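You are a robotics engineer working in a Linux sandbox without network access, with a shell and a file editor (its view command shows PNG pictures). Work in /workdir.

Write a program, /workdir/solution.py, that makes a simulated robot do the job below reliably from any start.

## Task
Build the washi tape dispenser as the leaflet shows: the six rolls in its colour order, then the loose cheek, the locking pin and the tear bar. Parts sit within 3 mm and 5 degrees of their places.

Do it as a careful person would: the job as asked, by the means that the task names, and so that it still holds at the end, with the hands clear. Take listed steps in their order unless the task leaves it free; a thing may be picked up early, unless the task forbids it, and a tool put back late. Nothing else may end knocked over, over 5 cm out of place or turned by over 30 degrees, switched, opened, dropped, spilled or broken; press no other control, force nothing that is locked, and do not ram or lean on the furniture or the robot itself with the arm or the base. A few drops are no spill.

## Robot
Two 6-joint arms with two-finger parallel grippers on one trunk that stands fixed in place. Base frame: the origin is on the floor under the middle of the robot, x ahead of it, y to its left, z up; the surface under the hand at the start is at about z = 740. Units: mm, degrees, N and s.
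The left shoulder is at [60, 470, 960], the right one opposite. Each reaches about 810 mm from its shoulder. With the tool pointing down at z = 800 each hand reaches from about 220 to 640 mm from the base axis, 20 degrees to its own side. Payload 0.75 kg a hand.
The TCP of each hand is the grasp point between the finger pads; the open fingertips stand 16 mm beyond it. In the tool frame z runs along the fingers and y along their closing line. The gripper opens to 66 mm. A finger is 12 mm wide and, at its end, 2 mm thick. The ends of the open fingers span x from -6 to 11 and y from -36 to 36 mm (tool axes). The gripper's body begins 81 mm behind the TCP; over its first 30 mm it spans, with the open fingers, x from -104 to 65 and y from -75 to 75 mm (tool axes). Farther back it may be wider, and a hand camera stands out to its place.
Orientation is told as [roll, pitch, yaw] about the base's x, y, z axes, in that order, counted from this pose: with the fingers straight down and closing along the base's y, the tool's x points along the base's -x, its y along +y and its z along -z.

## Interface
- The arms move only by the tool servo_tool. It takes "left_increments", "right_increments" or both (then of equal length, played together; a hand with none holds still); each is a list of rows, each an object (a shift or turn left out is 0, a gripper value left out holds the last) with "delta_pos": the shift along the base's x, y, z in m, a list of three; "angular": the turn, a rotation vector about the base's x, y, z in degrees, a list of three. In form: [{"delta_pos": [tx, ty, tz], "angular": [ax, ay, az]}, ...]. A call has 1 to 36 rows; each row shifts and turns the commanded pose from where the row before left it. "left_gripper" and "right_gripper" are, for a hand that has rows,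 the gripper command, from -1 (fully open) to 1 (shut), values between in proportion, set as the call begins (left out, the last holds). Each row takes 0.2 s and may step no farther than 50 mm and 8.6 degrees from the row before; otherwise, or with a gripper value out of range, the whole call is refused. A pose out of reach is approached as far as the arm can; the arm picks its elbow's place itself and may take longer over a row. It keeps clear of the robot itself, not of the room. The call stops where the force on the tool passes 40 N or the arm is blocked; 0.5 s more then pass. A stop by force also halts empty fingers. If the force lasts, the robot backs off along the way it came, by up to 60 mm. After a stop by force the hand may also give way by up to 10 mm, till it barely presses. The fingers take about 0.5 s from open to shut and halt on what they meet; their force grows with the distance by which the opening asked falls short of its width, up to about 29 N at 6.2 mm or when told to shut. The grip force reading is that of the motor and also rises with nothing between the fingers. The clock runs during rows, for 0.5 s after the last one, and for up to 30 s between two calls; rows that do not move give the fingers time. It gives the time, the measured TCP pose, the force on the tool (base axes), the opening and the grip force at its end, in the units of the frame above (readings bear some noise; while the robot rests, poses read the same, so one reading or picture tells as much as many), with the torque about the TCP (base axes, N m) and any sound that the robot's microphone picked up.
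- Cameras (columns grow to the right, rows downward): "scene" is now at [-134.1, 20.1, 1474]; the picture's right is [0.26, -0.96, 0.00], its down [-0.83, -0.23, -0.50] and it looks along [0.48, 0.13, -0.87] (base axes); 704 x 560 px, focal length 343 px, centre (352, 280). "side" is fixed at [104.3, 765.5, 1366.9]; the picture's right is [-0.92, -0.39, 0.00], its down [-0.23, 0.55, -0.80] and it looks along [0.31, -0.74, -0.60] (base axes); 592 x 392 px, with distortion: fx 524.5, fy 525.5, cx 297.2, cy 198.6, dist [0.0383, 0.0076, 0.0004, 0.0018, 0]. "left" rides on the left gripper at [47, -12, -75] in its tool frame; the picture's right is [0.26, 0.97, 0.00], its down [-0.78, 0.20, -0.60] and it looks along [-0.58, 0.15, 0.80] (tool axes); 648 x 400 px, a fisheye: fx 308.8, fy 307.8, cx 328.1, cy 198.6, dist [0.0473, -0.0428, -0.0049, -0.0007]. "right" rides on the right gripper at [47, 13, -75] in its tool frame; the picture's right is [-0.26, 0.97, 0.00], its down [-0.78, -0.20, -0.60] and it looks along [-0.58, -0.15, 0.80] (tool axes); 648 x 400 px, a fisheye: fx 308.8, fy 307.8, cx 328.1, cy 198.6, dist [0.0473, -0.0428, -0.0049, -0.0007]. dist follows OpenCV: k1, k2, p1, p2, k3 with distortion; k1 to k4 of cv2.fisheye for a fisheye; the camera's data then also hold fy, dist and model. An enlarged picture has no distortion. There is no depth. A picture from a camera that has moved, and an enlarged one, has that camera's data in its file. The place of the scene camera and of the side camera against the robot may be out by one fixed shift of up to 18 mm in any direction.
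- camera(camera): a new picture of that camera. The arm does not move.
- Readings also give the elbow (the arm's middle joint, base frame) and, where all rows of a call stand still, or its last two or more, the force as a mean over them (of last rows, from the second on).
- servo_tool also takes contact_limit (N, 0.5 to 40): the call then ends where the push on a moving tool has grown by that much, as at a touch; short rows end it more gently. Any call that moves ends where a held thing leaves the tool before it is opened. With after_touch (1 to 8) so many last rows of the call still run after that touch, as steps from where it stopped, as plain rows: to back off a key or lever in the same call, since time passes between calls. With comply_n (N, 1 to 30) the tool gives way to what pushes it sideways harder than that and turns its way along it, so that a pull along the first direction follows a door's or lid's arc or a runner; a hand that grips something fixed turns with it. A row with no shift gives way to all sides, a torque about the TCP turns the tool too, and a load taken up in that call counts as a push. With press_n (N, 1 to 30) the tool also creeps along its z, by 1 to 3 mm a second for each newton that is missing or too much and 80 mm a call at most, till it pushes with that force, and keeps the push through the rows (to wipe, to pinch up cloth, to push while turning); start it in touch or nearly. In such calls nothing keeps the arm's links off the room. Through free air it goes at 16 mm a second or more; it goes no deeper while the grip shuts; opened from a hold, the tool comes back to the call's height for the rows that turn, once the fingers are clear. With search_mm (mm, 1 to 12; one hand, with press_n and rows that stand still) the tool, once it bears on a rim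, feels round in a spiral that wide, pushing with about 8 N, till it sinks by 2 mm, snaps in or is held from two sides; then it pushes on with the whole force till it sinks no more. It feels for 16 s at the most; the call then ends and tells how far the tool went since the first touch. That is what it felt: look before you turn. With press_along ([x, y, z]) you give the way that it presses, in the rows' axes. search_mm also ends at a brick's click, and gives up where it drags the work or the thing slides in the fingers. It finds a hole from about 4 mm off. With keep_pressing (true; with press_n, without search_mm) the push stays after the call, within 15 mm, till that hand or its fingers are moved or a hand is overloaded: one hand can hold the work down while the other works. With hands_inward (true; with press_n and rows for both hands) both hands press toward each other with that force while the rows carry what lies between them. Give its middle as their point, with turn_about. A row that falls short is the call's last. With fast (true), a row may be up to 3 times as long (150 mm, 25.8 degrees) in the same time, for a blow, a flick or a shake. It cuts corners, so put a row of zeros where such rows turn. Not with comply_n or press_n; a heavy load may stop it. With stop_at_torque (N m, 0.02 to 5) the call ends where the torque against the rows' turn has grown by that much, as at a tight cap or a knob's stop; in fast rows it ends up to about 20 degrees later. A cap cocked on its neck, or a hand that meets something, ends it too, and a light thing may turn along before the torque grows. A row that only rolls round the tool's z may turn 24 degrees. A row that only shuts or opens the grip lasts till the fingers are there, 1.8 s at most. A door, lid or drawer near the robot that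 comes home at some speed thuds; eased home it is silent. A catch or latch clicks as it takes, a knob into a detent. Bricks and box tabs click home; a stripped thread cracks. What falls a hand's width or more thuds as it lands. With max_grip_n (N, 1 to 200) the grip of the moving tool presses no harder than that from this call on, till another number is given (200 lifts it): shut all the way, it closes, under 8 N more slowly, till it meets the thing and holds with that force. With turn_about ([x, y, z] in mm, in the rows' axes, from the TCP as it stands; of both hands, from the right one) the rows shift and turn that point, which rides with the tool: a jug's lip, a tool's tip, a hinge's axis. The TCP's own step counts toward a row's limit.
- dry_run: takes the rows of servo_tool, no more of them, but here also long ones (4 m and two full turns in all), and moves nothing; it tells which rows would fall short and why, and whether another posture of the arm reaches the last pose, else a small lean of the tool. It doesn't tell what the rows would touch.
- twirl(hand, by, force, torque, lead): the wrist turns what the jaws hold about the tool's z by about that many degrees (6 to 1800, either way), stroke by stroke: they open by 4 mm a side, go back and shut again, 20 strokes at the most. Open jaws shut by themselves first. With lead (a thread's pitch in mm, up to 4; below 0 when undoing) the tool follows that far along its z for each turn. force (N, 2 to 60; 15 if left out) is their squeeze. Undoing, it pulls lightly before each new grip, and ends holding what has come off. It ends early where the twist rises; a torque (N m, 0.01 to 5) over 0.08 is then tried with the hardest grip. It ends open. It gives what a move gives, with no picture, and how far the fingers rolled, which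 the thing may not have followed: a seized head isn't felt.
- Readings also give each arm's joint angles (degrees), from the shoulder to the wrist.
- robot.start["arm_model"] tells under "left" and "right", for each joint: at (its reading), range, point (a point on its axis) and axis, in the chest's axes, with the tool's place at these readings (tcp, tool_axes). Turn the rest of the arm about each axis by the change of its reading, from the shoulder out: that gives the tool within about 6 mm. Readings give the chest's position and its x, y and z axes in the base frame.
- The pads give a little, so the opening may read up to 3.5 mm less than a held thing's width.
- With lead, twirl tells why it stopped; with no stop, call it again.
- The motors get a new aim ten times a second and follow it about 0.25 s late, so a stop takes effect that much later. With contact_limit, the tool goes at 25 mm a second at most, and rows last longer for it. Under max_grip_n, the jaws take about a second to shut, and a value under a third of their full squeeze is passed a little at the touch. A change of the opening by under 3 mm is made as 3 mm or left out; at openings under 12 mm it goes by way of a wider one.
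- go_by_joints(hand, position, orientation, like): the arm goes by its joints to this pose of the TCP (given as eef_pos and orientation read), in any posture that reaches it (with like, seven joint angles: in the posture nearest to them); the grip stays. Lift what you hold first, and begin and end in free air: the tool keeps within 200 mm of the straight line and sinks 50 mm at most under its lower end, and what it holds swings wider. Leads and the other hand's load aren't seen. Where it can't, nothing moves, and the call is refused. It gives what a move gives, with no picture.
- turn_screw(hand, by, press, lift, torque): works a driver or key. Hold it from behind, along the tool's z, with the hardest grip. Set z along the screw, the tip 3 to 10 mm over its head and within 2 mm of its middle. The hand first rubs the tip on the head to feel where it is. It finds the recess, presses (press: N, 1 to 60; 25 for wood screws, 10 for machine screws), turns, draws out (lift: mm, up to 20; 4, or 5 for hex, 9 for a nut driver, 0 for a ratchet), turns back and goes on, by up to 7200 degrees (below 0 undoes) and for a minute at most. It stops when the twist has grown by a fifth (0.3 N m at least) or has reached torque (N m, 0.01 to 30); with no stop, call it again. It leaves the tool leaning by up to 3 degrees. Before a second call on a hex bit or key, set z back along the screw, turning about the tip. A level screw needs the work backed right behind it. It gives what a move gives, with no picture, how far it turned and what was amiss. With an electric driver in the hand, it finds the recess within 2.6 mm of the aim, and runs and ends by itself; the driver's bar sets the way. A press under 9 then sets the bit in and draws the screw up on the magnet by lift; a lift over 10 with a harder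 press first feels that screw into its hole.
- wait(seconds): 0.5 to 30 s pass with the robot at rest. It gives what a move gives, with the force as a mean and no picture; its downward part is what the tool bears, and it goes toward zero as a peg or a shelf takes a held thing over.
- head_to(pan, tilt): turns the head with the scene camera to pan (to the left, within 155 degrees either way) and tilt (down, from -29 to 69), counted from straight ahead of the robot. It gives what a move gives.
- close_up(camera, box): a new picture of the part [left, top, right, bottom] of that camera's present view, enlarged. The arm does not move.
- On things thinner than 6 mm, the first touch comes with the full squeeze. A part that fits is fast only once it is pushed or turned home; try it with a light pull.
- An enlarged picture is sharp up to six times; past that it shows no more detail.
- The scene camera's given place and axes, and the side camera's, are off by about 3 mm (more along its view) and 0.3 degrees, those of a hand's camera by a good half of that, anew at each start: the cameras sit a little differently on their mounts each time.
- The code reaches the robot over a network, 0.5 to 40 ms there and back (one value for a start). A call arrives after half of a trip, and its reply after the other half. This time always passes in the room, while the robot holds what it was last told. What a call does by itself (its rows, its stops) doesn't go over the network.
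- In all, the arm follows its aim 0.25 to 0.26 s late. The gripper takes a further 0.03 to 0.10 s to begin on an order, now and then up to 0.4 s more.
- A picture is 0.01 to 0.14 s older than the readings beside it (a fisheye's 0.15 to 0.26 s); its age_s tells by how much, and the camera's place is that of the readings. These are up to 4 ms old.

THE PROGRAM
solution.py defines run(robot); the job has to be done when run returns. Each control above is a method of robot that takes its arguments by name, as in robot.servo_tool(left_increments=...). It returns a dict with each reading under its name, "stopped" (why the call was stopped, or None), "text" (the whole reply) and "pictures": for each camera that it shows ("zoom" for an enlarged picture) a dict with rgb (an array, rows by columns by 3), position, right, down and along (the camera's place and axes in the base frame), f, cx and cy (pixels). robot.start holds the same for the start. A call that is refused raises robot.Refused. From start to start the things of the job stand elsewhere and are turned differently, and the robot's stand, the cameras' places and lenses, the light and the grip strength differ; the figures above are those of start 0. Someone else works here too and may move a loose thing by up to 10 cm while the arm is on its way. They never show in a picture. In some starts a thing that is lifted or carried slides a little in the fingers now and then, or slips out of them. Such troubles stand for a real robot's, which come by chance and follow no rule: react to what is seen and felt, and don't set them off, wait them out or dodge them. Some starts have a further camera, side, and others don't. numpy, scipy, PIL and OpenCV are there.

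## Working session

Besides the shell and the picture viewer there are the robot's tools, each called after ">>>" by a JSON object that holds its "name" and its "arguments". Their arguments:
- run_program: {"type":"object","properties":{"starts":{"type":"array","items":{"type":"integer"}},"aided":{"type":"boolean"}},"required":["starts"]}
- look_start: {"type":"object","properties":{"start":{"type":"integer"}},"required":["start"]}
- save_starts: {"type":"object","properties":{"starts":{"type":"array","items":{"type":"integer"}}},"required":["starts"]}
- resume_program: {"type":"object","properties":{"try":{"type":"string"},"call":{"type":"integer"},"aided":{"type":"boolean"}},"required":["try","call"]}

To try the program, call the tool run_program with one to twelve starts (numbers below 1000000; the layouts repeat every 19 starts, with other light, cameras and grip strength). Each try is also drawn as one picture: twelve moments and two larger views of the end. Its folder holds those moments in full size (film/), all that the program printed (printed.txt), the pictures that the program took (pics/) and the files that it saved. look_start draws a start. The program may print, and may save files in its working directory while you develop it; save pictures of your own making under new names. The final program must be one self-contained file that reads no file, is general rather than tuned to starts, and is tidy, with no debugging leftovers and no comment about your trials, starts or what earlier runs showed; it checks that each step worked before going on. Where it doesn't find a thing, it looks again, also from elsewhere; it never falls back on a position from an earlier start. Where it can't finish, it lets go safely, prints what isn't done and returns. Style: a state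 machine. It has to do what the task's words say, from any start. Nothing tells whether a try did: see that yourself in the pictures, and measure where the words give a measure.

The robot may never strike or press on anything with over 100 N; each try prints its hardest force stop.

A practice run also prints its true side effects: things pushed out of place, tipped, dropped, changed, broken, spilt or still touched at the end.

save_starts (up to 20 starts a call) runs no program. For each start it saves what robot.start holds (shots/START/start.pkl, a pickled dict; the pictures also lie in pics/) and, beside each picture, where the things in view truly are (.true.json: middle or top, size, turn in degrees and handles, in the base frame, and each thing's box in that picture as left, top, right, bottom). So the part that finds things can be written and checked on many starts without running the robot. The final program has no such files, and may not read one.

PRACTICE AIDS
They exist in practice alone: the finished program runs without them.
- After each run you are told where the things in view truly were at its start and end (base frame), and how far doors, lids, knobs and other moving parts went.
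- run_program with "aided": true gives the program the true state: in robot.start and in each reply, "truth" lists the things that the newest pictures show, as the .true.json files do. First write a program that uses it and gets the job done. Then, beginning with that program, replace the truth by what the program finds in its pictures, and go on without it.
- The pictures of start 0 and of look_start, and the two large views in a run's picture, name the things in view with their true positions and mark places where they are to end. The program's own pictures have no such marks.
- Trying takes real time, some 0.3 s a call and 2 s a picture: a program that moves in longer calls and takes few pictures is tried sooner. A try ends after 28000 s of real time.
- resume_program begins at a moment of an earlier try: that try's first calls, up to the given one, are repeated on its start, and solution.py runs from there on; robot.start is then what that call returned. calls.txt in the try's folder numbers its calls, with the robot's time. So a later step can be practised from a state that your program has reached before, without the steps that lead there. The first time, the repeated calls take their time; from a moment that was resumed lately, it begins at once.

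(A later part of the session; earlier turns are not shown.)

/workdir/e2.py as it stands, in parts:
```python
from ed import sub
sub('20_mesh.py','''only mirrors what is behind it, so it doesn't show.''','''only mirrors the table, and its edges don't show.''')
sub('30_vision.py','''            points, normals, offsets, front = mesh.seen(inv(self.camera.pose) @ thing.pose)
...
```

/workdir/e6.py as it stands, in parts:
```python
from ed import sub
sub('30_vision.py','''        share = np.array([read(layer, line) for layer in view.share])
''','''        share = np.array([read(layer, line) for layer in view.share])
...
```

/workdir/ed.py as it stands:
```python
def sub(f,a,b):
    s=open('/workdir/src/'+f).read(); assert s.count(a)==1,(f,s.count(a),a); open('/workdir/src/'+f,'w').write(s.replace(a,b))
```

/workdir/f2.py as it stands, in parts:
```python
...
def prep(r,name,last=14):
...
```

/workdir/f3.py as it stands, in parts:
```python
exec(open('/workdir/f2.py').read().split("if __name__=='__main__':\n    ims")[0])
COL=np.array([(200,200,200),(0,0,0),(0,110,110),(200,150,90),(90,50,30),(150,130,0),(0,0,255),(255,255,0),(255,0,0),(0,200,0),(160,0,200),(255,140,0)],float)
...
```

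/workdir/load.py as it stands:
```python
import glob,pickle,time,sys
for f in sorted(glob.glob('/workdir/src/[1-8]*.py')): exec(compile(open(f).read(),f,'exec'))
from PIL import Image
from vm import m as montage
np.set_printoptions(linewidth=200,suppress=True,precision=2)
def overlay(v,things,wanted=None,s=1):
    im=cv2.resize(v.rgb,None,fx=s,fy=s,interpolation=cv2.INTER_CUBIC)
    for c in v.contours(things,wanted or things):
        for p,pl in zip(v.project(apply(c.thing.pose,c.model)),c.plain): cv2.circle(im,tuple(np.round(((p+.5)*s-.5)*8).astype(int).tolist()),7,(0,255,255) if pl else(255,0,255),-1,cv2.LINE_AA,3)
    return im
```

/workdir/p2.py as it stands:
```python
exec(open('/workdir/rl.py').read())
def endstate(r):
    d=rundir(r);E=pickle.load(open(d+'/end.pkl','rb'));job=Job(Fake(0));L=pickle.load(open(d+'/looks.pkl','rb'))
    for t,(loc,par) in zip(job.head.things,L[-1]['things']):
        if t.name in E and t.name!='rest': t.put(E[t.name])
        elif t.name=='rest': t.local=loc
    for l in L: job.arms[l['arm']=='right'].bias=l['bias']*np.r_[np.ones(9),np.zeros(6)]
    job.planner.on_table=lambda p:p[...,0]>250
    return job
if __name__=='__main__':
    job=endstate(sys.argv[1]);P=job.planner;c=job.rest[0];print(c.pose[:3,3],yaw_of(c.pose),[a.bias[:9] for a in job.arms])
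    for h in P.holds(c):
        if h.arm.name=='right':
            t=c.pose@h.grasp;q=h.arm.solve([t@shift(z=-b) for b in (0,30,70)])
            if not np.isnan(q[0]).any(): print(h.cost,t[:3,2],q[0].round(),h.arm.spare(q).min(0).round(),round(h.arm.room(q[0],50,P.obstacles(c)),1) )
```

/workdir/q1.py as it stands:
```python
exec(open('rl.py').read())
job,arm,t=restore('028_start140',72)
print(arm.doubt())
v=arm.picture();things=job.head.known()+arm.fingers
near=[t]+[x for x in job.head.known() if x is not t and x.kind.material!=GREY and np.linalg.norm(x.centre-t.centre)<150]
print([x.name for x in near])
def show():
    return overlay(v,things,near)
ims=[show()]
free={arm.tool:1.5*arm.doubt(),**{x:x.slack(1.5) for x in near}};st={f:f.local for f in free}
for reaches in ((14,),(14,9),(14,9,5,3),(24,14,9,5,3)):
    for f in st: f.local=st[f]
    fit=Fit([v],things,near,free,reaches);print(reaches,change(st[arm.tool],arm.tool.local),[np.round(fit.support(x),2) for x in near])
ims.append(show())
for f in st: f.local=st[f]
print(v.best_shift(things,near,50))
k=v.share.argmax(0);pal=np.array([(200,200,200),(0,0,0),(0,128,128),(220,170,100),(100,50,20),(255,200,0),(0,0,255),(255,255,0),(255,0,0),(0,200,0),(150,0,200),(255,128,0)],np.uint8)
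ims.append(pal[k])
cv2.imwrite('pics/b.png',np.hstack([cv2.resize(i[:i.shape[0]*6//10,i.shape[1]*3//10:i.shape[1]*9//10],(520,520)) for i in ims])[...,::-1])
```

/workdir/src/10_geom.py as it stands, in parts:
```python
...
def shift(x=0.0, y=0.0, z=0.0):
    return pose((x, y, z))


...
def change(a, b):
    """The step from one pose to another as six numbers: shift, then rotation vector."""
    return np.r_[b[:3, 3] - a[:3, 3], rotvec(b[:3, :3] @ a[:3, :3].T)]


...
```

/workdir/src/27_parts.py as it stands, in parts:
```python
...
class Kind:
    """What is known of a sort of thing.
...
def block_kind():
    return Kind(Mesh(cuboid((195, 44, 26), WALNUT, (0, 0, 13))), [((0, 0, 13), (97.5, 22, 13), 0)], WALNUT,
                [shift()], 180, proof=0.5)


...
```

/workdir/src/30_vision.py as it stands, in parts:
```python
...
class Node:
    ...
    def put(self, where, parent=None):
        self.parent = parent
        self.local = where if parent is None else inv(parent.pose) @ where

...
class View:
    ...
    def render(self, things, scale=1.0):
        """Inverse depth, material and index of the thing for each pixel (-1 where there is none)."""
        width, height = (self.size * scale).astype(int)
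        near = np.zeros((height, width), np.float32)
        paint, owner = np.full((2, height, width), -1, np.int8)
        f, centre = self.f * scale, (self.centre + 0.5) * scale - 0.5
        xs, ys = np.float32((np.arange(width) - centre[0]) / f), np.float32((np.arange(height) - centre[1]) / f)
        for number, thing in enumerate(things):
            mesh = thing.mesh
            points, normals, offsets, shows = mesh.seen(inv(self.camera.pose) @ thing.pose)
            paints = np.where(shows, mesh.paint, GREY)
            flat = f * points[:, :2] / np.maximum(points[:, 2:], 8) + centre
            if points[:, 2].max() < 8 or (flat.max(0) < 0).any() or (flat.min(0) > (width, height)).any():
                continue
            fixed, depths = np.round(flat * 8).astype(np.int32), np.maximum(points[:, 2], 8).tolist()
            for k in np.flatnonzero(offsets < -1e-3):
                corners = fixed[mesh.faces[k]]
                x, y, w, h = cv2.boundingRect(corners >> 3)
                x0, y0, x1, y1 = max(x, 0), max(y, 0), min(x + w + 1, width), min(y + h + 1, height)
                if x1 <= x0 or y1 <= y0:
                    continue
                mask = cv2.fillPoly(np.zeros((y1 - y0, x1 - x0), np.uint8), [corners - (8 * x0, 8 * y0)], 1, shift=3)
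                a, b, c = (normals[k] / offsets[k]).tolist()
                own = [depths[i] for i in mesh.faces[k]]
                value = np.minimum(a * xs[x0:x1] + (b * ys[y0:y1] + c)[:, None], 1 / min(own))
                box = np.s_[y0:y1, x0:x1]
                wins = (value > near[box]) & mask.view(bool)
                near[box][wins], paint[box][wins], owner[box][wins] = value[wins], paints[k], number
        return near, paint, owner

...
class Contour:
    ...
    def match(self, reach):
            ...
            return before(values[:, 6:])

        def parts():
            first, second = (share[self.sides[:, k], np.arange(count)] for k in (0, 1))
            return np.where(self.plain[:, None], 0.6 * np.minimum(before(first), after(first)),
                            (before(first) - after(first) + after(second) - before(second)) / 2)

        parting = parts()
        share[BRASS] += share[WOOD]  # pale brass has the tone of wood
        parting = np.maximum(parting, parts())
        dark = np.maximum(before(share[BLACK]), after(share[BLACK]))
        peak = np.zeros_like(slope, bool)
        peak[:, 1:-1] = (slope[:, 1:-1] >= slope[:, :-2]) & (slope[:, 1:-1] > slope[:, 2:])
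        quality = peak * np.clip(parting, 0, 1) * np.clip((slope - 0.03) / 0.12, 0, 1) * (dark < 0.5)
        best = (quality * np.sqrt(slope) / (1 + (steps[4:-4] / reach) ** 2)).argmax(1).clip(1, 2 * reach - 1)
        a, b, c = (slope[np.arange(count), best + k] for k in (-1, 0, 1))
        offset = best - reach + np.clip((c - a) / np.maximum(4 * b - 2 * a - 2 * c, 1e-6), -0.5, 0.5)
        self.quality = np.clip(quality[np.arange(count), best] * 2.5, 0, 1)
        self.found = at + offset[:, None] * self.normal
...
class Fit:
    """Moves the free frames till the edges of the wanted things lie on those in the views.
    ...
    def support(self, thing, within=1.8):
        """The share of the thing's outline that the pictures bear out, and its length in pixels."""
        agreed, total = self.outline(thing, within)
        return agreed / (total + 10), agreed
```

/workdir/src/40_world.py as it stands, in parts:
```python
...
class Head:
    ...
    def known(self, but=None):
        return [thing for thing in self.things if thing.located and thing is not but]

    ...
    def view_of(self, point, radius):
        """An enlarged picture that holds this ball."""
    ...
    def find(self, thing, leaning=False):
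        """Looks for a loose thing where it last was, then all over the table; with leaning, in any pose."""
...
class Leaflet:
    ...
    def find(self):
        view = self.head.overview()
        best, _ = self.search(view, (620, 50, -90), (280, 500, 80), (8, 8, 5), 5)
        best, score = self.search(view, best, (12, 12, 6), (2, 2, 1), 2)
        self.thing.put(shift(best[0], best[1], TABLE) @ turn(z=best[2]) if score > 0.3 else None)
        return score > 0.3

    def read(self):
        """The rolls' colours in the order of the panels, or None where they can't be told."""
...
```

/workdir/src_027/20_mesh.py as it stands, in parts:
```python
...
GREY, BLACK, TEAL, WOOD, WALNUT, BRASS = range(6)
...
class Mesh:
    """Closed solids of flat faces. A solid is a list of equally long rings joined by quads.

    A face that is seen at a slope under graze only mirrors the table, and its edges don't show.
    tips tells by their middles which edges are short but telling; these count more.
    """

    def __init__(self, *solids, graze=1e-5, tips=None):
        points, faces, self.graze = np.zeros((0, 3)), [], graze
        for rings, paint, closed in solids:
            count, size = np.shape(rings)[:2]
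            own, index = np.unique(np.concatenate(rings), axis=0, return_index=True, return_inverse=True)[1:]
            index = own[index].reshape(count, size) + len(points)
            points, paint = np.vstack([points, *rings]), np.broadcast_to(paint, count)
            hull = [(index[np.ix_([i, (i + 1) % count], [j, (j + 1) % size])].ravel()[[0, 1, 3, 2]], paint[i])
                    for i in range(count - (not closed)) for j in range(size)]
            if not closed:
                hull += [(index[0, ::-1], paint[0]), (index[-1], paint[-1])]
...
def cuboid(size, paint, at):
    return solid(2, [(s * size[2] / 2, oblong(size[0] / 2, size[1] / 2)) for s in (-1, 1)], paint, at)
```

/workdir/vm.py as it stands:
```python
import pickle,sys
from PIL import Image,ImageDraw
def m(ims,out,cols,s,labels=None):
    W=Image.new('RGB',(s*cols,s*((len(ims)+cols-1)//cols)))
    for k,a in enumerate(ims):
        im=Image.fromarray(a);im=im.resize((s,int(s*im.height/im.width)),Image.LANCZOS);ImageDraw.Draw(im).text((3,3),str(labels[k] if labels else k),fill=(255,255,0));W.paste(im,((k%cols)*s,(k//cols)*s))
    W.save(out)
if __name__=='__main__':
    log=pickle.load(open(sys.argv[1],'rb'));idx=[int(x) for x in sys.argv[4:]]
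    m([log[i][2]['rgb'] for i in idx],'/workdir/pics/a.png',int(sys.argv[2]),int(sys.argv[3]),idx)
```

```bash
cd /workdir && python3 - <<'E'
from ed import sub
sub('30_vision.py','''        share[BRASS] += share[WOOD]  # pale brass has the tone of wood
        parting = np.maximum(parting, parts())
''','''        for material in (BRASS, WALNUT):  # where they shine, they have the tone of wood
            share[material] += share[WOOD]
            parting = np.maximum(parting, parts())
''')
E
python3 q2.py v1_pin.pkl pin; cat > q3.py <<'E'
import pickle,sys,numpy as np
np.set_printoptions(precision=1,suppress=True)
a,b=(pickle.load(open(f,'rb')) for f in sys.argv[1:3])
for k in a:
    if np.linalg.norm(a[k][3]-b[k][3])>1.5 or abs(b[k][1][2])>4.5 or b[k][2]<0.75: print(k,a[k][1],round(a[k][2],2),'->',b[k][1],round(b[k][2],2),b[k][0])
E
python3 q3.py base_pin.pkl v1_pin.pkl
```

```text
1 71 fail 0 rms [2.33 1.86 2.12 0.42 0.81 0.37] mean z 1.1522820904172455 share [0.74 0.85 0.92]
2 71 fail 0 rms [0.85 0.47 1.87 0.24 0.71 0.13] mean z 0.0010705906772583648 share [0.83 0.87 0.92]
('023_start58', 62, 2) [ 0.6  0.9  6.9  1.1 -2.7 -0.9] 0.73 -> [ 2.3  0.1 -0.4  0.   0.6 -0.2] 0.89 True
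('023_start68', 68, 1) [ 0.2 -0.5  5.3  0.3 -0.4  0.8] 0.88 -> [-0.2 -0.5  5.8  0.4 -0.7  0.9] 0.89 True
('023_start72', 65, 1) [-0.9  3.5  5.3  1.1 -0.4  0.1] 0.92 -> [-0.6  3.5  5.1  1.  -0.2  0.1] 0.92 True
('024_start77', 60, 2) [-0.3  0.5  7.4  0.6 -2.2 -0.5] 0.66 -> [-0.4  0.4  7.3  0.6 -2.3 -0.5] 0.71 True
('024_start91', 64, 1) [-0.3  0.2  4.8  0.5 -0.4  0.4] 0.92 -> [-0.5  0.1  4.9  0.5 -0.5  0.4] 0.92 True
('026_start112', 51, 1) [ 2.7 -0.3 -0.6  0.2  1.9 -0. ] 0.66 -> [ 2.7 -0.3 -0.6  0.2  1.9 -0. ] 0.67 True
('026_start113', 62, 1) [-1.   2.4 -1.4  0.3 -0.1 -0.4] 0.73 -> [-1.   2.4 -1.4  0.3 -0.1 -0.4] 0.73 True
('026_start115', 41, 1) [-0.4 -1.1  4.9 -0.1  0.1 -0.3] 0.91 -> [-0.2 -1.2  4.9 -0.   0.2 -0.3] 0.91 True
('026_start115', 42, 2) [-0.4  0.9  6.8  0.4 -2.  -0.4] 0.72 -> [-1.4  0.4 -1.8 -0.5 -0.5  0.2] 0.92 True
('026_start117', 89, 1) [-1.2  0.   0.2  0.6 -0.3 -0.4] 0.75 -> [-1.2  0.   0.2  0.6 -0.3 -0.4] 0.75 True
('028_start140', 72, 1) [-0.2  3.1 12.7  1.   1.5  0.4] 0.66 -> [ 1.7  1.  -0.8  0.1  0.4  0.2] 0.87 True
('028_start140', 73, 2) [-2.8  1.9  1.4  0.1  0.   0.4] 0.51 -> [  1.8  -1.5 -12.5  -0.6  -0.6  -0. ] 0.92 True
```

```bash
cd /workdir && sed -i "s/restore('028_start140',72)/restore(sys.argv[1],int(sys.argv[2]))/" q1.py && python3 q1.py 024_start77 60
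```

```text
[1.55 1.55 1.43 0.54 0.55 0.52]
['pin', 'blue roll', 'yellow roll', 'red roll', 'tear bar', 'block']
(14,) [-5.6   1.53  2.91 -0.39 -5.06 -0.4 ] [array([  0.92, 254.44]), array([0.04, 1.17]), array([ 0.51, 44.8 ]), array([ 0.67, 69.26]), array([  0.88, 311.11]), array([  0.8, 580.6])]
(14, 9) [-5.21  1.19  3.87 -0.04 -4.81 -0.39] [array([  0.92, 241.52]), array([0.25, 9.89]), array([ 0.4 , 35.82]), array([ 0.55, 60.51]), array([  0.56, 241.95]), array([  0.83, 615.63])]
(14, 9, 5, 3) [-0.54  0.45  7.1   0.58 -2.29 -0.5 ] [array([  0.68, 179.77]), array([0.  , 0.02]), array([ 0.32, 30.24]), array([ 0.47, 60.67]), array([  0.55, 246.93]), array([  0.92, 684.08])]
(24, 14, 9, 5, 3) [-0.44  0.44  7.28  0.6  -2.27 -0.51] [array([  0.67, 173.62]), array([0.  , 0.01]), array([ 0.3 , 28.88]), array([ 0.47, 60.34]), array([  0.73, 255.64]), array([  0.93, 686.79])]
(array([-4., -4.]), 857.3924560546875)
```

View /workdir/pics/b.png

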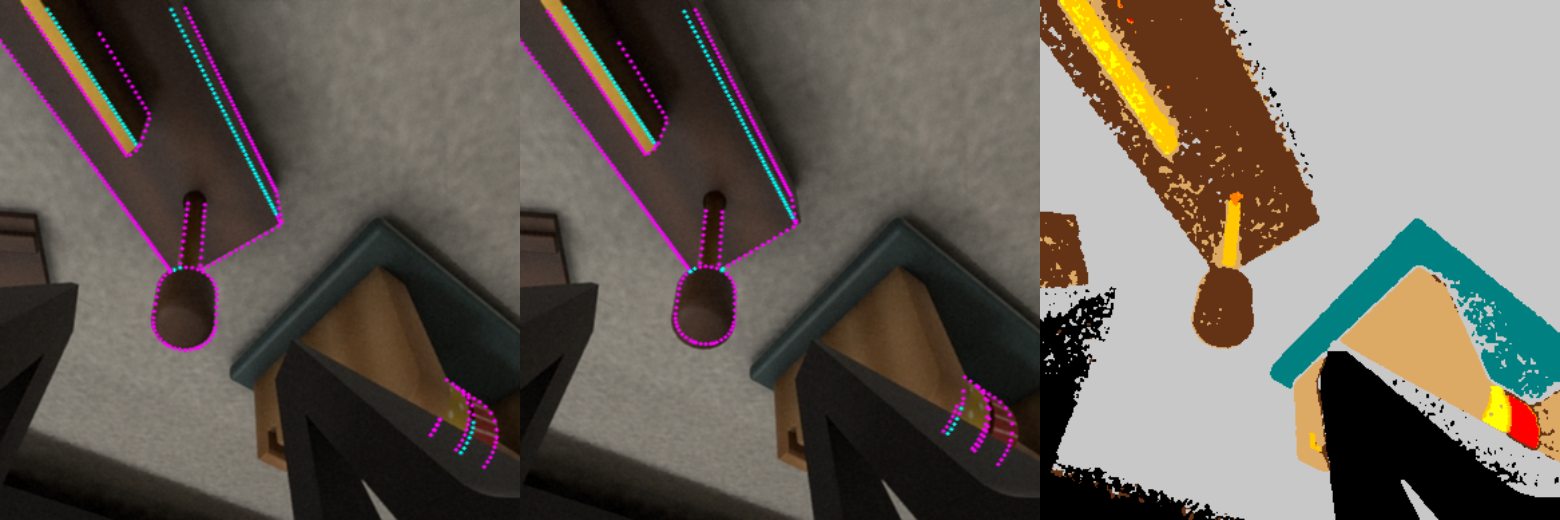

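```bash
cd /workdir && python3 - <<'E'
from ed import sub
sub('20_mesh.py','''    A face that is seen at a slope under graze only mirrors the table, and its edges don't show.
    tips tells by their middles which edges are short but telling; these count more.
    """

    def __init__(self, *solids, graze=1e-5, tips=None):
        points, faces, self.graze = np.zeros((0, 3)), [], graze
''','''    A face that is seen at a slope under graze mirrors the table. It then counts as of the material
    sheen: GREY if it looks just like the table, BLACK if its edges are not to be trusted at all.
    tips tells by their middles which edges are short but telling; these count more.
    """

    def __init__(self, *solids, graze=1e-5, sheen=GREY, tips=None):
        points, faces, self.graze, self.sheen = np.zeros((0, 3)), [], graze, sheen
''')
sub('30_vision.py','np.where(shows, mesh.paint, GREY)','np.where(shows, mesh.paint, mesh.sheen)')
sub('27_parts.py','''    return Kind(Mesh(cuboid((195, 44, 26), WALNUT, (0, 0, 13))), [((0, 0, 13), (97.5, 22, 13), 0)], WALNUT,
                [shift()], 180, proof=0.5)
''','''    mesh = Mesh(cuboid((195, 44, 26), WALNUT, (0, 0, 13)), graze=0.25, sheen=BLACK)
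    return Kind(mesh, [((0, 0, 13), (97.5, 22, 13), 0)], WALNUT, [shift()], 180, proof=0.5)
''')
E
python3 q2.py v2_pin.pkl pin; python3 q3.py v1_pin.pkl v2_pin.pkl; cat f2.py
```

```text
1 71 fail 0 rms [1.82 1.76 1.41 0.32 0.43 0.35] mean z 0.5898778499929369 share [0.76 0.85 0.91]
2 71 fail 0 rms [0.63 0.49 1.53 0.16 0.33 0.13] mean z -0.3805721369544779 share [0.84 0.87 0.92]
('023_start58', 61, 1) [ 1.7 -1.2  3.2  0.3 -0.3  0.1] 0.92 -> [ 0.7 -0.6  1.6 -0.2 -0.5  0.3] 0.92 True
('023_start68', 68, 1) [-0.2 -0.5  5.8  0.4 -0.7  0.9] 0.89 -> [-0.6 -0.6  1.6 -0.  -0.1  0.9] 0.88 True
('023_start72', 65, 1) [-0.6  3.5  5.1  1.  -0.2  0.1] 0.92 -> [-0.9  3.3  1.4  0.6  0.2  0.2] 0.92 True
('023_start72', 66, 2) [-0.6  1.3  1.6  0.5 -1.1 -0. ] 0.89 -> [-0.   0.9 -1.3  0.2 -0.1 -0. ] 0.95 True
('023_start73', 73, 1) [ 0.4 -0.5  3.5  0.2  0.2  0.6] 0.91 -> [ 0.   0.2  1.8 -0.1  0.4  0.6] 0.91 True
('024_start77', 60, 2) [-0.4  0.4  7.3  0.6 -2.3 -0.5] 0.71 -> [-0.4 -0.5 -0.3  0.1 -0.1 -0.1] 0.91 True
('024_start91', 64, 1) [-0.5  0.1  4.9  0.5 -0.5  0.4] 0.92 -> [-0.5  0.1  1.2  0.1  0.   0.4] 0.91 True
('024_start91', 65, 2) [-0.4  0.4  1.   0.3 -1.   0. ] 0.92 -> [ 0.2  0.1 -1.6 -0.  -0.   0.1] 0.93 True
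('026_start112', 47, 1) [1.4 1.6 2.9 0.4 0.2 0. ] 0.91 -> [ 0.2  1.5  1.   0.3 -0.1  0.1] 0.91 True
('026_start113', 62, 1) [-1.   2.4 -1.4  0.3 -0.1 -0.4] 0.73 -> [-1.   2.4 -1.4  0.3 -0.1 -0.4] 0.73 True
('026_start115', 41, 1) [-0.2 -1.2  4.9 -0.   0.2 -0.3] 0.91 -> [-1.  -0.9  2.9 -0.4  0.1 -0.2] 0.92 True
('026_start117', 89, 1) [-1.2  0.   0.2  0.6 -0.3 -0.4] 0.75 -> [-1.2  0.   0.2  0.6 -0.3 -0.4] 0.75 True
('027_start120', 42, 1) [ 5.3  4.7  0.6  1.  -0.3  0.7] 0.92 -> [ 5.3  4.5 -1.3  1.   0.1  0.6] 0.92 True
('027_start120', 43, 2) [-0.9  0.6  1.4  0.2 -0.9 -0.1] 0.94 -> [ 0.2  0.1 -1.1  0.3  0.2 -0.2] 0.93 True
('028_start129', 65, 1) [-1.6 -1.3  4.4  0.1  0.6  0.6] 0.92 -> [-1.8 -1.3  2.1  0.   0.4  0.3] 0.92 True
('028_start129', 66, 2) [-1.4 -0.3  1.8  0.4 -1.2  0.1] 0.94 -> [-0.5 -0.5 -0.8  0.   0.   0.2] 0.93 True
('028_start130', 76, 1) [ 1.4 -2.   3.8  0.3  0.3  0.3] 0.9 -> [ 1.3 -0.8  1.5 -0.3  0.7  0.3] 0.9 True
('028_start131', 75, 1) [-1.1  0.5  3.4  0.2  0.6  0.1] 0.91 -> [-2.   0.5  1.8  0.1  0.4  0.1] 0.91 True
('028_start139', 63, 2) [ 0.4  0.6  1.5  0.1 -0.8  0.5] 0.92 -> [ 1.5  0.  -0.5  0.3  0.3  0.4] 0.91 True
('028_start140', 73, 2) [  1.8  -1.5 -12.5  -0.6  -0.6  -0. ] 0.92 -> [  0.9  -1.4 -11.5  -0.6  -1.1   0.1] 0.93 True
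import os
exec(open('/workdir/f1.py').read().split("if __name__=='__main__':\n    for r")[0])
def prep(r,name,last=14):
    job,P=scene(r);h=job.head
    e=[l for l in open(rundir(r)+'/dev.txt') if ' found ' in l][-1];job.err=np.array(e.split('[')[1].split(']')[0].split(),float)
    g=P[-1];P=[p for p in P[-40:] if np.allclose(p['position'],g['position'],atol=.2)]
    V=[view(job,p) for p in P[-last:]];h.camera=V[0].camera;h.whole=V[0]
    def enlarged(points):
        c=np.mean(points,0);ok=[v for v in V if (v.project(c)>110).all() and (v.project(c)<v.size-110).all()]
        return max(ok or V,key=lambda v:v.f)
    h.enlarged=enlarged;h.forget();h.wide=min(V,key=lambda v:v.f)
    E=pickle.load(open(rundir(r)+'/end.pkl','rb'))
    for t in h.things:
        if t.name not in E: t.put(None)
    return job,next(t for t in h.things if t.name==name)
if __name__=='__main__':
    ims=[]
    for r,n in (('024_start85','pin'),('024_start85','yellow roll'),('024_start76','cheek'),('024_start77','pin'),('024_start91','pin'),('024_start76','pin')):
        job,t=prep(r,n);h=job.head;t.put(None)
        print(r,n,[s.round() for s in h.sightings(t)[:5]])
        for lean in (False,True):
            t0=time.time();ok=h.find(t,lean)
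            if ok: break
        if ok:
            v=h.view_of(t.centre,t.radius);print('   ',lean,t.centre,t.pose[2,:3],Fit([v],h.known(),[t],{t:[1e-3]*6},(3,)).support(t),'%.0fs'%(time.time()-t0))
            u=v.project(t.centre).astype(int);im=np.pad(overlay(v,h.known(),[t]),((200,200),(200,200),(0,0)));ims.append(im[u[1]+50:u[1]+350,u[0]+50:u[0]+350])
        else: print('    none','%.0fs'%(time.time()-t0))
    montage(ims,'pics/a.png',3,400)
```

```bash
cd /workdir && sed -i "s#glob.glob('/workdir/src/\[1-8\]\*.py')#glob.glob('/workdir/'+__import__('os').environ.get('SRC','src')+'/[1-8]*.py')#" load.py && export OMP_NUM_THREADS=1 OPENBLAS_NUM_THREADS=1 && (SRC=src_027 python3 q2.py base_t.pkl tea,che,pur > base_t.txt & python3 q2.py v2_t.pkl tea,che,pur; wait; cat base_t.txt; python3 q3.py base_t.pkl v2_t.pkl); cat f1.py | head -40; ls shots | tr '\n' ' '
```

```text
1 133 fail 1 rms [1.54 1.82 1.77 0.38 0.47 0.22] mean z -0.140376319658886 share [0.81 0.88 0.92]
2 133 fail 1 rms [0.61 0.7  1.18 0.27 0.33 0.19] mean z 0.2935157547645951 share [0.77 0.86 0.93]
1 133 fail 1 rms [1.57 1.83 1.78 0.39 0.47 0.22] mean z -0.12636734444450304 share [0.81 0.88 0.92]
2 133 fail 1 rms [0.64 0.67 1.18 0.27 0.34 0.19] mean z 0.29900824084503647 share [0.77 0.86 0.93]
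('023_start73', 60, 1) [ 1.7  0.7 -8.7 -1.4  2.1 -0.5] 0.84 -> [ 1.7  0.6 -8.5 -1.3  2.  -0.5] 0.84 True
('023_start73', 61, 2) [-1.7 -2.4  6.1  0.9 -1.6  0.2] 0.98 -> [-1.7 -2.4  6.1  0.8 -1.6  0.2] 0.98 True
('026_start112', 39, 1) [ 2.  -1.8 -7.8 -1.1 -2.1  0.3] 0.9 -> [ 2.  -1.8 -7.8 -1.1 -2.1  0.3] 0.9 True
('026_start112', 40, 2) [ 2.   5.2  7.   0.6  1.  -0.3] 0.98 -> [ 2.   5.2  7.   0.6  1.  -0.3] 0.98 True
('026_start113', 43, 2) [-0.  0. -0.  0.  0.  0.] 0.0 -> [-0.  0. -0.  0.  0.  0.] 0.0 False
('026_start116', 39, 1) [0.8 0.2 5.6 0.2 1.7 1.2] 0.93 -> [0.8 0.2 5.6 0.2 1.7 1.2] 0.93 True
('026_start117', 45, 1) [ 1.3 -0.9 -0.  -0.1  0.3  0.4] 0.56 -> [ 1.3 -0.9 -0.  -0.1  0.3  0.4] 0.56 True
('026_start117', 46, 2) [-0.1 -1.  -0.4  0.9 -0.5  0.7] 0.68 -> [-0.1 -1.  -0.4  0.9 -0.5  0.7] 0.68 True
('026_start119', 42, 1) [-0.  0. -0. -0.  0.  0.] 0.01 -> [-0.  0. -0. -0.  0.  0.] 0.01 False
('026_start119', 43, 2) [-3.2 -0.9  3.5 -1.2 -1.3 -1.8] 0.44 -> [-3.2 -0.9  3.5 -1.2 -1.3 -1.8] 0.44 True
('027_start121', 50, 1) [ 0.2 -1.7 -7.1  0.7 -0.4  0.1] 0.95 -> [ 0.2 -1.7 -7.1  0.7 -0.4  0.1] 0.95 True
('027_start121', 51, 2) [ 1.1  0.1  5.8 -0.6  0.7  0.1] 0.98 -> [ 1.1  0.1  5.8 -0.6  0.7  0.1] 0.98 True
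('028_start126', 72, 1) [ 1.2 -0.5  1.3 -0.3  0.1 -0. ] 0.88 -> [ 0.5 -3.4  1.1  0.2 -0.2 -0. ] 0.92 True
('028_start140', 123, 1) [ 1.2 -1.3 -5.8 -0.1  0.1  0.3] 0.96 -> [ 1.2 -1.3 -5.8 -0.1  0.1  0.3] 0.96 True
import os
exec(open('/workdir/p2.py').read().split("if __name__")[0])
def pics(d):
    out=[]
    for f in sorted(glob.glob(f'{d}/pics/*_zoom.json'),key=lambda f:int(f.split('/')[-1].split('_')[0])):
        p=json.load(open(f))
        if p['position'][2]>1300: p['file']=f[:-4]+'png'; out.append(p)
    return out
def scene(r):
    """job at the end of a run; the head's pictures are taken from those at hand"""
    d=rundir(r);job=endstate(r);L=pickle.load(open(d+'/looks.pkl','rb'));h=job.head;h.mount.local,h.camera.local,h.white=L[-1]['head']
    return job,pics(d)
def view(job,p):
    h=job.head;p=dict(p,rgb=np.array(Image.open(p['file']).convert('RGB')));g=camera_pose(p)
    cam=Node('c',changed(pose(g[:3,3]),ERR(job))@pose(rotation=g[:3,:3]));return View(p,cam,h.white)
def ERR(job): return job.err
if __name__=='__main__':
    for r in ('024_start85','024_start76','024_start77','024_start81'):
        print(r); os.system(f"grep -n -E 'found|TROUBLE|DROP' runs/{r}/dev.txt | cut -c1-150 | uniq -f2 | tail -22")
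0 1 10 11 12 13 14 15 16 17 18 2 3 4 5 6 7 8 9 
```

```bash
cd /workdir && cat > q4.py <<'E'
import os
exec(open('/workdir/f2.py').read().split("if __name__=='__main__':\n    ims")[0])
seen=set()
for d in sorted(glob.glob('runs/02[38]_*'))+sorted(glob.glob('runs/02[47]_*')):
    r=d[5:];lay=int(r.split('start')[1])%19
    if lay in seen: continue
    try: job,t=prep(r,'block')
    except Exception as e: print(r,repr(e));continue
    seen.add(lay);h=job.head;was=t.pose if t.located else None;t.put(None);ok=h.find(t)
    v=h.view_of(t.centre,t.radius) if ok else None
    print(lay,r,ok and (change(was,t.pose)[:2] if was is not None else None),ok and np.round(Fit([v],h.known(),[t],{t:[1e-3]*6},(3,)).support(t),2),flush=True)
E
export OMP_NUM_THREADS=1 OPENBLAS_NUM_THREADS=1; (SRC=src_027 python3 q4.py > a.txt 2>&1 & python3 q4.py > b.txt 2>&1; wait; paste a.txt b.txt)
```

```text
1 023_start58 [-12.81 -24.51] [  0.65 694.48]	1 023_start58 [-13.73 -26.3 ] [  0.65 692.93]
2 023_start59 [-0.45  0.22] [   0.91 1040.33]	2 023_start59 [-0.36  0.15] [  0.98 989.21]
3 023_start60 [  0.57 -26.15] [  0.67 655.79]	3 023_start60 [  0.57 -23.73] [  0.76 667.45]
5 023_start62 False False	5 023_start62 False False
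6 023_start63 [ -6.34 -40.94] [  0.6  599.95]	6 023_start63 [ -6.58 -42.5 ] [  0.59 588.79]
8 023_start65 False False	8 023_start65 False False
10 023_start67 False False	10 023_start67 False False
11 023_start68 False False	11 023_start68 False False
13 023_start70 False False	13 023_start70 [ -2.17 -23.16] [  0.51 382.51]
14 023_start71 False False	14 023_start71 False False
15 023_start72 False False	15 023_start72 False False
16 023_start73 False False	16 023_start73 False False
12 028_start126 [0.06 0.44] [  0.96 822.85]	12 028_start126 [0.06 0.44] [  0.98 751.9 ]
17 028_start131 False False	17 028_start131 False False
18 028_start132 False False	18 028_start132 False False
4 028_start137 False False	4 028_start137 False False
7 028_start140 False False	7 028_start140 False False
0 024_start76 [-0.08 -0.11] [  0.98 482.22]	0 024_start76 [-0.07 -0.12] [  0.98 482.21]
9 024_start85 [0.68 0.65] [  0.98 895.63]	9 024_start85 [0.68 0.65] [  0.98 895.63]
```

```bash
cd /workdir && ls && wc -l src/*.py && cat src/50_arm.py
```

```text
a.txt
b.txt
base_pin.pkl
base_t.pkl
base_t.txt
build.py
c1.py
c2.py
c3.py
c4.py
c5.py
c6.py
c7.py
cal.py
collect.py
dims.json
e1.py
e2.py
e3.py
e4.py
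e5.py
e6.py
ed.py
ex.py
exp.py
f1.py
f2.py
f3.py
fin.py
hp.py
kin.py
lay.py
leaflets.json
lg.sh
load.py
m6.npy
m6.py
m7.py
m8.npy
m8.py
mont.py
mv.py
mv2.py
mv3.py
mvd.py
ov.py
p1.py
p1_new.txt
p1_nodraw.txt
p1_now.txt
p2.py
p3.py
p3a.txt
p3b.txt
p4.py
pal.pkl
pal.py
pal2.py
pics
plot.py
q1.py
q2.py
q3.py
q4.py
r1.py
r10.py
r11.py
r2.py
r3.py
r4.py
r5.py
r6.py
r7.py
r8.py
r9.py
rl.py
runs
s1.py
s2.py
s3.py
shots
solution.py
solution_025.py
src
src_020
src_022
src_023
src_025
src_027
start0
t.py
t1.py
t1.txt
t2.py
t2.txt
t3.py
v1_pin.pkl
v2_pin.pkl
v2_t.pkl
views1.pkl
views2.pkl
vm.py
world.py
    83 src/10_geom.py
    90 src/20_mesh.py
    26 src/25_palette.py
    97 src/27_parts.py
   297 src/30_vision.py
   272 src/40_world.py
   262 src/50_arm.py
   386 src/60_plan.py
   450 src/70_job.py
   126 src/90_dev.py
  2089 total
# ---------------------------------------------------------------- an arm

DOWN = turn(y=180)
# Sections of a finger in tool axes: z, x from and to, y from and to (counted from the pad).
FINGER = np.array([(15.5, -3, 8, 0, 2.5), (-10, -11, 12.5, 0, 12.5), (-35, -19, 17, 6, 22), (-40, -22, 27, 5, 28),
                   (-70, -22, 24, 6, 28)])
PALM = np.vstack([box_points(centre, half, 0, 18) for centre, half in (
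    ((0, 0, -90.5), (35, 75, 20.5)), ((-67, 0, -108), (37, 23, 27)), ((47.5, 0, -82.5), (17.5, 25, 17.5)),
    ((0, 0, -170), (35, 30, 60)))])


def finger_mesh(side):
    sections = [(z, np.array([(a, c), (b, c), (b, d), (a, d)]) * (1, side)) for z, a, b, c, d in FINGER]
    return Mesh(solid(2, sections, BLACK))


def finger_points():
    points = []
    for z in np.r_[15.5:-20:-3.5, -25:-71:-7.5]:
        a, b, c, d = (np.interp(-z, -FINGER[:, 0], column) for column in FINGER.T[1:])
        points += [(x, y, z) for x in (a, (a + b) / 2, b) for y in (c, d)]
    return np.array(points)


class Arm:
    """One arm with its hand camera.

    The joint readings are off by unknown amounts, which a Kalman filter learns from the hand camera:
    bias holds six joint offsets, a shift, and a six-fold remainder that fades as the hand moves on.
    The joints are soft and stick, so each command leads by their droop, by their play along the way
    they are to go, and by a share of the misses so far.
    """

    UPPER, FOREARM, HAND = (59.55, 0, 300), 300.0, 199.7
    LOW, HIGH = np.array([-170, -98, 25, -165, 12, -169]), np.array([170, 68.5, 168, 165, 122, 169])
    STILL = np.array([0.025, 0.025, 0.03, 0.06, 0.06, 0.1])
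    PLAY, SLUGGISH = np.array([0.14, 0.84, 0.28, 0.14, 0.15, 0.15]), np.array([0.04, 0.12, 0.3, 0.08, 0.12, 0.06])
    REMAINDER = np.array([1.5, 1.5, 1.5, 0.5, 0.5, 0.5])
    UNKNOWN = np.diag(np.r_[0.8, 1.2, 2.5, 3, 2.5, 3, 7, 7, 2, REMAINDER] ** 2)
    PAD = finger_points()
    PUSH = 8.0

    def __init__(self, robot, name):
        side = 1 if name == 'left' else -1
        self.robot, self.name = robot, name
        self.shoulder = np.array(robot.start['chest position']) + (60, 470 * side, 0)
        self.signs = np.array([-side, 1, 1, -side, 1, -side])
        self.home = shift(290, 450 * side, 1030) @ DOWN
        self.tool = Node(name, shift())
        self.camera = Node('camera', shift(), self.tool)
        self.fingers = [Node('finger', shift(), self.tool, finger_mesh(s)) for s in (1, -1)]
        self.grip, self.settled, self.held, self.white = Node('grip', shift(), self.tool), shift(), None, None
        self.bias = np.zeros(15)
        self.spread = self.UNKNOWN.copy()
        self.note(robot.start)
        self.camera.local = inv(self.frames(self.joints)[-1]) @ camera_pose(robot.start['pictures'][name])
        self.aim = pose(self.frames(self.joints)[-1][:3, 3], DOWN[:3, :3])
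        self.lead = self.free_lead = np.r_[self.droop(self.aim)[:3], 0, 0, 0]
        self.learn(self.sensitivity()[:3], np.zeros(3), np.full(3, 9.0))

    # kinematics

    def frames(self, joints):
        """The frame after each joint, and the tool's."""
        out, t = [], pose(self.shoulder)
        for k, offset in enumerate((0, 0, self.UPPER, (0, 0, self.FOREARM), 0, 0)):
            t = t @ pose(offset, rot((0, joints[k], 0) if k in (1, 2, 4) else (0, 0, joints[k])))
            out.append(t)
        return out + [t @ shift(z=self.HAND)]

    def jacobian(self, joints):
        *frames, tool = self.frames(joints)
        axes = np.array([frame[:3, 1 if k in (1, 2, 4) else 2] for k, frame in enumerate(frames)])
        levers = tool[:3, 3] - np.array(frames)[:, :3, 3]
        return np.hstack([np.radians(np.cross(axes, levers)), axes]).T

    def tool_at(self, joints):
        """Where the tool truly is at these joint readings."""
        return changed(self.frames(joints + self.bias[:6])[-1], self.bias[9:] + np.r_[self.bias[6:9], 0, 0, 0])

    def solve(self, tools):
        """The joint readings that put the tool at these true poses; not a number where none do."""
        tools = np.asarray(tools)
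        axes = rot(-self.bias[12:]) @ tools[..., :3, :3]
        wrist = tools[..., :3, 3] - self.bias[6:9] - self.bias[9:12] - self.HAND * axes[..., 2] - self.shoulder
        x, y, z = np.moveaxis(wrist, -1, 0)
        upper, bend = np.hypot(*self.UPPER[::2]), np.arctan2(*self.UPPER[::2])
        cosine = (x * x + y * y + z * z - upper ** 2 - self.FOREARM ** 2) / (2 * upper * self.FOREARM)
        elbow, waist = np.arccos(np.where(np.abs(cosine) < 1, cosine, np.nan)), np.arctan2(y, x)
        inner = np.arctan2(self.FOREARM * np.sin(elbow), upper + self.FOREARM * np.cos(elbow))
        lift = np.arctan2(np.hypot(x, y), z) - inner
        cw, sw, cp, sp = np.cos(waist), np.sin(waist), np.cos(lift + elbow), np.sin(lift + elbow)
        forearm = np.array([[cw * cp, sw * cp, -sp], [-sw, cw, 0 * cw], [cw * sp, sw * sp, cp]])
        m = np.einsum('ij...,...jk->ik...', forearm, axes)
        joints = [waist, lift - bend, elbow + bend, np.arctan2(m[1, 2], m[0, 2]), np.arccos(np.clip(m[2, 2], -1, 1)),
                  np.arctan2(m[2, 1], -m[2, 0])]
        return np.degrees(np.stack(joints, -1)) - self.bias[:6]

    def spare(self, joints):
        """Degrees left to the nearer limit of each joint."""
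        return np.nan_to_num(np.minimum(joints - self.LOW, self.HIGH - joints), nan=-99)

    def room(self, joints, opening, things):
        """The least clearance of hand and forearm at these joint readings."""
        tool, elbow = self.tool_at(joints), self.frames(joints + self.bias[:6])[2][:3, 3]
        finger = self.PAD + (0, opening / 2, 0)
        points = np.vstack([apply(tool, np.vstack([finger, finger * (1, -1, 1), PALM])),
                            np.linspace(apply(tool, (0, 0, -self.HAND)), elbow, 8)])
        return clearance(points, np.repeat([1.0, 7.0, 50.0], [2 * len(finger), len(PALM), 8]), things)

    def in_view(self, tools, points):
        """For each of these tool poses, the share of the points that the camera has in view beyond the fingers."""
        cameras = tools @ self.camera.local
        right, down, along = np.moveaxis((points - cameras[..., None, :3, 3]) @ cameras[..., :3, :3], -1, 0)
        return ((np.abs(right) < 0.9 * along) & (np.abs(down + 0.5 * along) < 0.4 * along)).mean(-1)

    # what the readings and the camera tell

    def note(self, reply):
        angles = np.delete(reply[self.name + '_joint angles'], 2) * self.signs
        turned = Rotation.from_euler('xyz', reply[self.name + '_orientation'], degrees=True).as_matrix()
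        miss = change(self.frames(angles)[-1], pose(reply[self.name + '_eef_pos'], turned) @ DOWN)
        rows = np.vstack([np.eye(6), self.jacobian(angles)])
        self.joints = angles + np.linalg.lstsq(rows, np.r_[np.zeros(6), miss], rcond=None)[0]
        self.opening = reply[self.name + '_gripper_width']
        self.tool.local = self.tool_at(self.joints)
        for finger, side in zip(self.fingers, (1, -1)):
            finger.local = shift(y=side * self.opening / 2)

    def sensitivity(self):
        return np.hstack([self.jacobian(self.joints + self.bias[:6]), np.eye(6, 3), np.eye(6)])

    def doubt(self):
        """How far the tool may be from where it is thought to be."""
        rows = self.sensitivity()
        return np.sqrt(np.diag(rows @ self.spread @ rows.T) + np.repeat([0.7, 0.3], 3) ** 2)

    def learn(self, rows, miss, noise):
        gain = self.spread @ rows.T @ np.linalg.inv(rows @ self.spread @ rows.T + np.diag(noise ** 2))
        self.bias += gain @ miss
        self.spread -= gain @ rows @ self.spread

    def mistrust(self):
        """What was learned may have come from a thing that had been moved."""
        self.spread += self.UNKNOWN / 3

    def seen_at(self, where, doubt):
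        self.learn(self.sensitivity(), change(self.tool_at(self.joints), where), doubt + np.repeat([0.5, 0.15], 3))
        self.bias[9:] += change(self.tool_at(self.joints), where)
        self.tool.local = self.tool_at(self.joints)

    def picture(self):
        """The hand camera's pictures are late, so the arm first comes to rest."""
        time.sleep(0.4)
        picture = self.robot.close_up(camera=self.name, box=[124, 0, 524, 400])['pictures']['zoom']
        self.camera.local = inv(self.frames(self.joints)[-1]) @ camera_pose(picture)
        view = View(picture, self.camera, self.white)
        self.white = view.white
        return view

    # moving

    def droop(self, tool):
        """How the tool hangs below its command and tips out of it."""
        out = (tool[:3, 3] - self.shoulder) * (1, 1, 0)
        return np.r_[0, 0, -0.04 * np.linalg.norm(out), 0.0036 * np.cross((0, 0, 1), out) - 0.74 * tool[:3, 1]]

    def command(self, aims, opening=None):
        """Sends the command through these joint positions."""
        rows, before = [], self.tool.local
        for aim in aims:
            aim = self.frames(aim)[-1]
            aim = changed(aim, self.lead - self.droop(aim))
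            step = change(self.aim, aim)
            count = int(max(gap(self.aim, aim) / (45, 8))) + 1
            rows += [{'delta_pos': (step[:3] / count / 1000).tolist(), 'angular': (step[3:] / count).tolist()}] * count
            self.aim = aim
        grip = {} if opening is None else {self.name + '_gripper': float(np.clip(1 - opening / 33, -1, 1))}
        for first in range(0, len(rows), 36):
            reply = self.robot.servo_tool(**{self.name + '_increments': rows[first:first + 36]}, **grip)
            self.note(reply)
            if reply['stopped']:
                self.aim = self.frames(self.joints)[-1]
                break
        keep = np.exp(-np.linalg.norm(change(before, self.tool.local) / np.repeat([200, 60], 3)))
        fade = np.r_[np.ones(9), np.full(6, keep)]
        self.bias *= fade
        self.spread = self.spread * np.outer(fade, fade) + np.diag(1 - fade ** 2) * self.UNKNOWN
        self.tool.local = self.tool_at(self.joints)
        if reply['stopped']:
            raise Trouble(f"the {self.name} arm stopped: {reply['stopped']}")

    def follow(self, path, gain=0.8, most=8.0, opening=None):
        """Runs through these joint readings, then leads by a share of the miss more, up to most mm."""
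        if self.spare(np.array(path)).min() < -2:
            raise Trouble(f'the {self.name} arm cannot reach there')
        aims, at, way = [], self.joints, np.zeros(6)
        for joints in path:
            step = np.abs(joints - at)
            at, way = np.where(step > self.STILL, joints, at), np.where(step > self.STILL, np.sign(joints - at), way)
            play = self.PLAY + self.SLUGGISH * np.minimum(step, 1)
            play[1] += 0.47 * np.sin(np.radians(joints[1]))
            aims += [joints + way * play] if aims else [self.joints + way * play, joints + way * play]
        self.command(aims + aims[-1:], opening)
        miss = change(self.frames(self.joints)[-1], self.frames(path[-1])[-1])
        self.lead = self.lead + miss * min(gain, most / (np.linalg.norm(miss[:3]) + 1e-6))

    def travel(self, path, gain=0.8, opening=None):
        """Follows a path through free air, and keeps the lead that the arm needs there."""
        self.follow(path, gain, opening=opening)
        self.free_lead = self.lead

    def straight(self, goal, stride):
        """Poses on the straight way from the tool to the goal."""
        start = self.tool.pose
        count = int(max(gap(start, goal) / (stride, stride / 3))) + 1
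        return [changed(start, change(start, goal) * k / count) for k in range(1, count + 1)]

    def go(self, goal, within=1.5):
        """Goes straight to a pose through free air."""
        for _ in range(4):
            self.travel(self.solve(self.straight(goal, 12)), 0.6)
            if (gap(self.tool.pose, goal) < (within, within / 2)).all():
                break

    def feel(self, goal, stride, within=0.9, tries=4):
        """Goes to a pose in short steps, with a few newtons at most. Tells whether nothing held it up."""
        way = self.straight(goal, stride)
        for where in way:
            lags, lead = [], self.lead
            for _ in range(tries):
                self.follow([self.solve(where)], 0.3, 1.0)
                extra = self.lead - self.free_lead
                self.lead = self.free_lead + extra * min(1, self.PUSH / (np.linalg.norm(extra[:3]) + 1e-6))
                lags.append(change(self.tool.pose, where)[:3])
                if np.linalg.norm(lags[-1]) < (within if where is way[-1] else 2.2):
                    break
            if np.linalg.norm([*lags, np.mean(lags, axis=0)], axis=1).min() > 2.2:
                self.lead = lead
                self.rest()
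                return False
        return True

    def drag(self, goal):
        """Draws something heavy to a pose: the command runs ahead till the load follows."""
        way = self.straight(goal, 8)
        for where in way + way[-1:] * 4:
            self.follow([self.solve(where)], 0.5, 4.0)
            if gap(self.tool.pose, goal)[0] < 6 or gap(self.tool.pose, where)[0] > 30:
                break

    def take(self, part, grasp, seat):
        """The part rides between the fingers, which have centred it and set it square when the tool was at seat."""
        off = change(shift(), inv(seat) @ part.pose @ grasp)
        self.grip.local = self.settled = changed(shift(), off * (1, 0, 1, 0, 1, 0))
        self.held, part.parent, part.local, part.leaning = part, self.grip, inv(grasp), False

    def rest(self, opening=None, rows=2):
        """Takes the lead off the command, so that the arm stays without pressing, and sets the fingers."""
        self.command([self.joints] * rows, opening)
```

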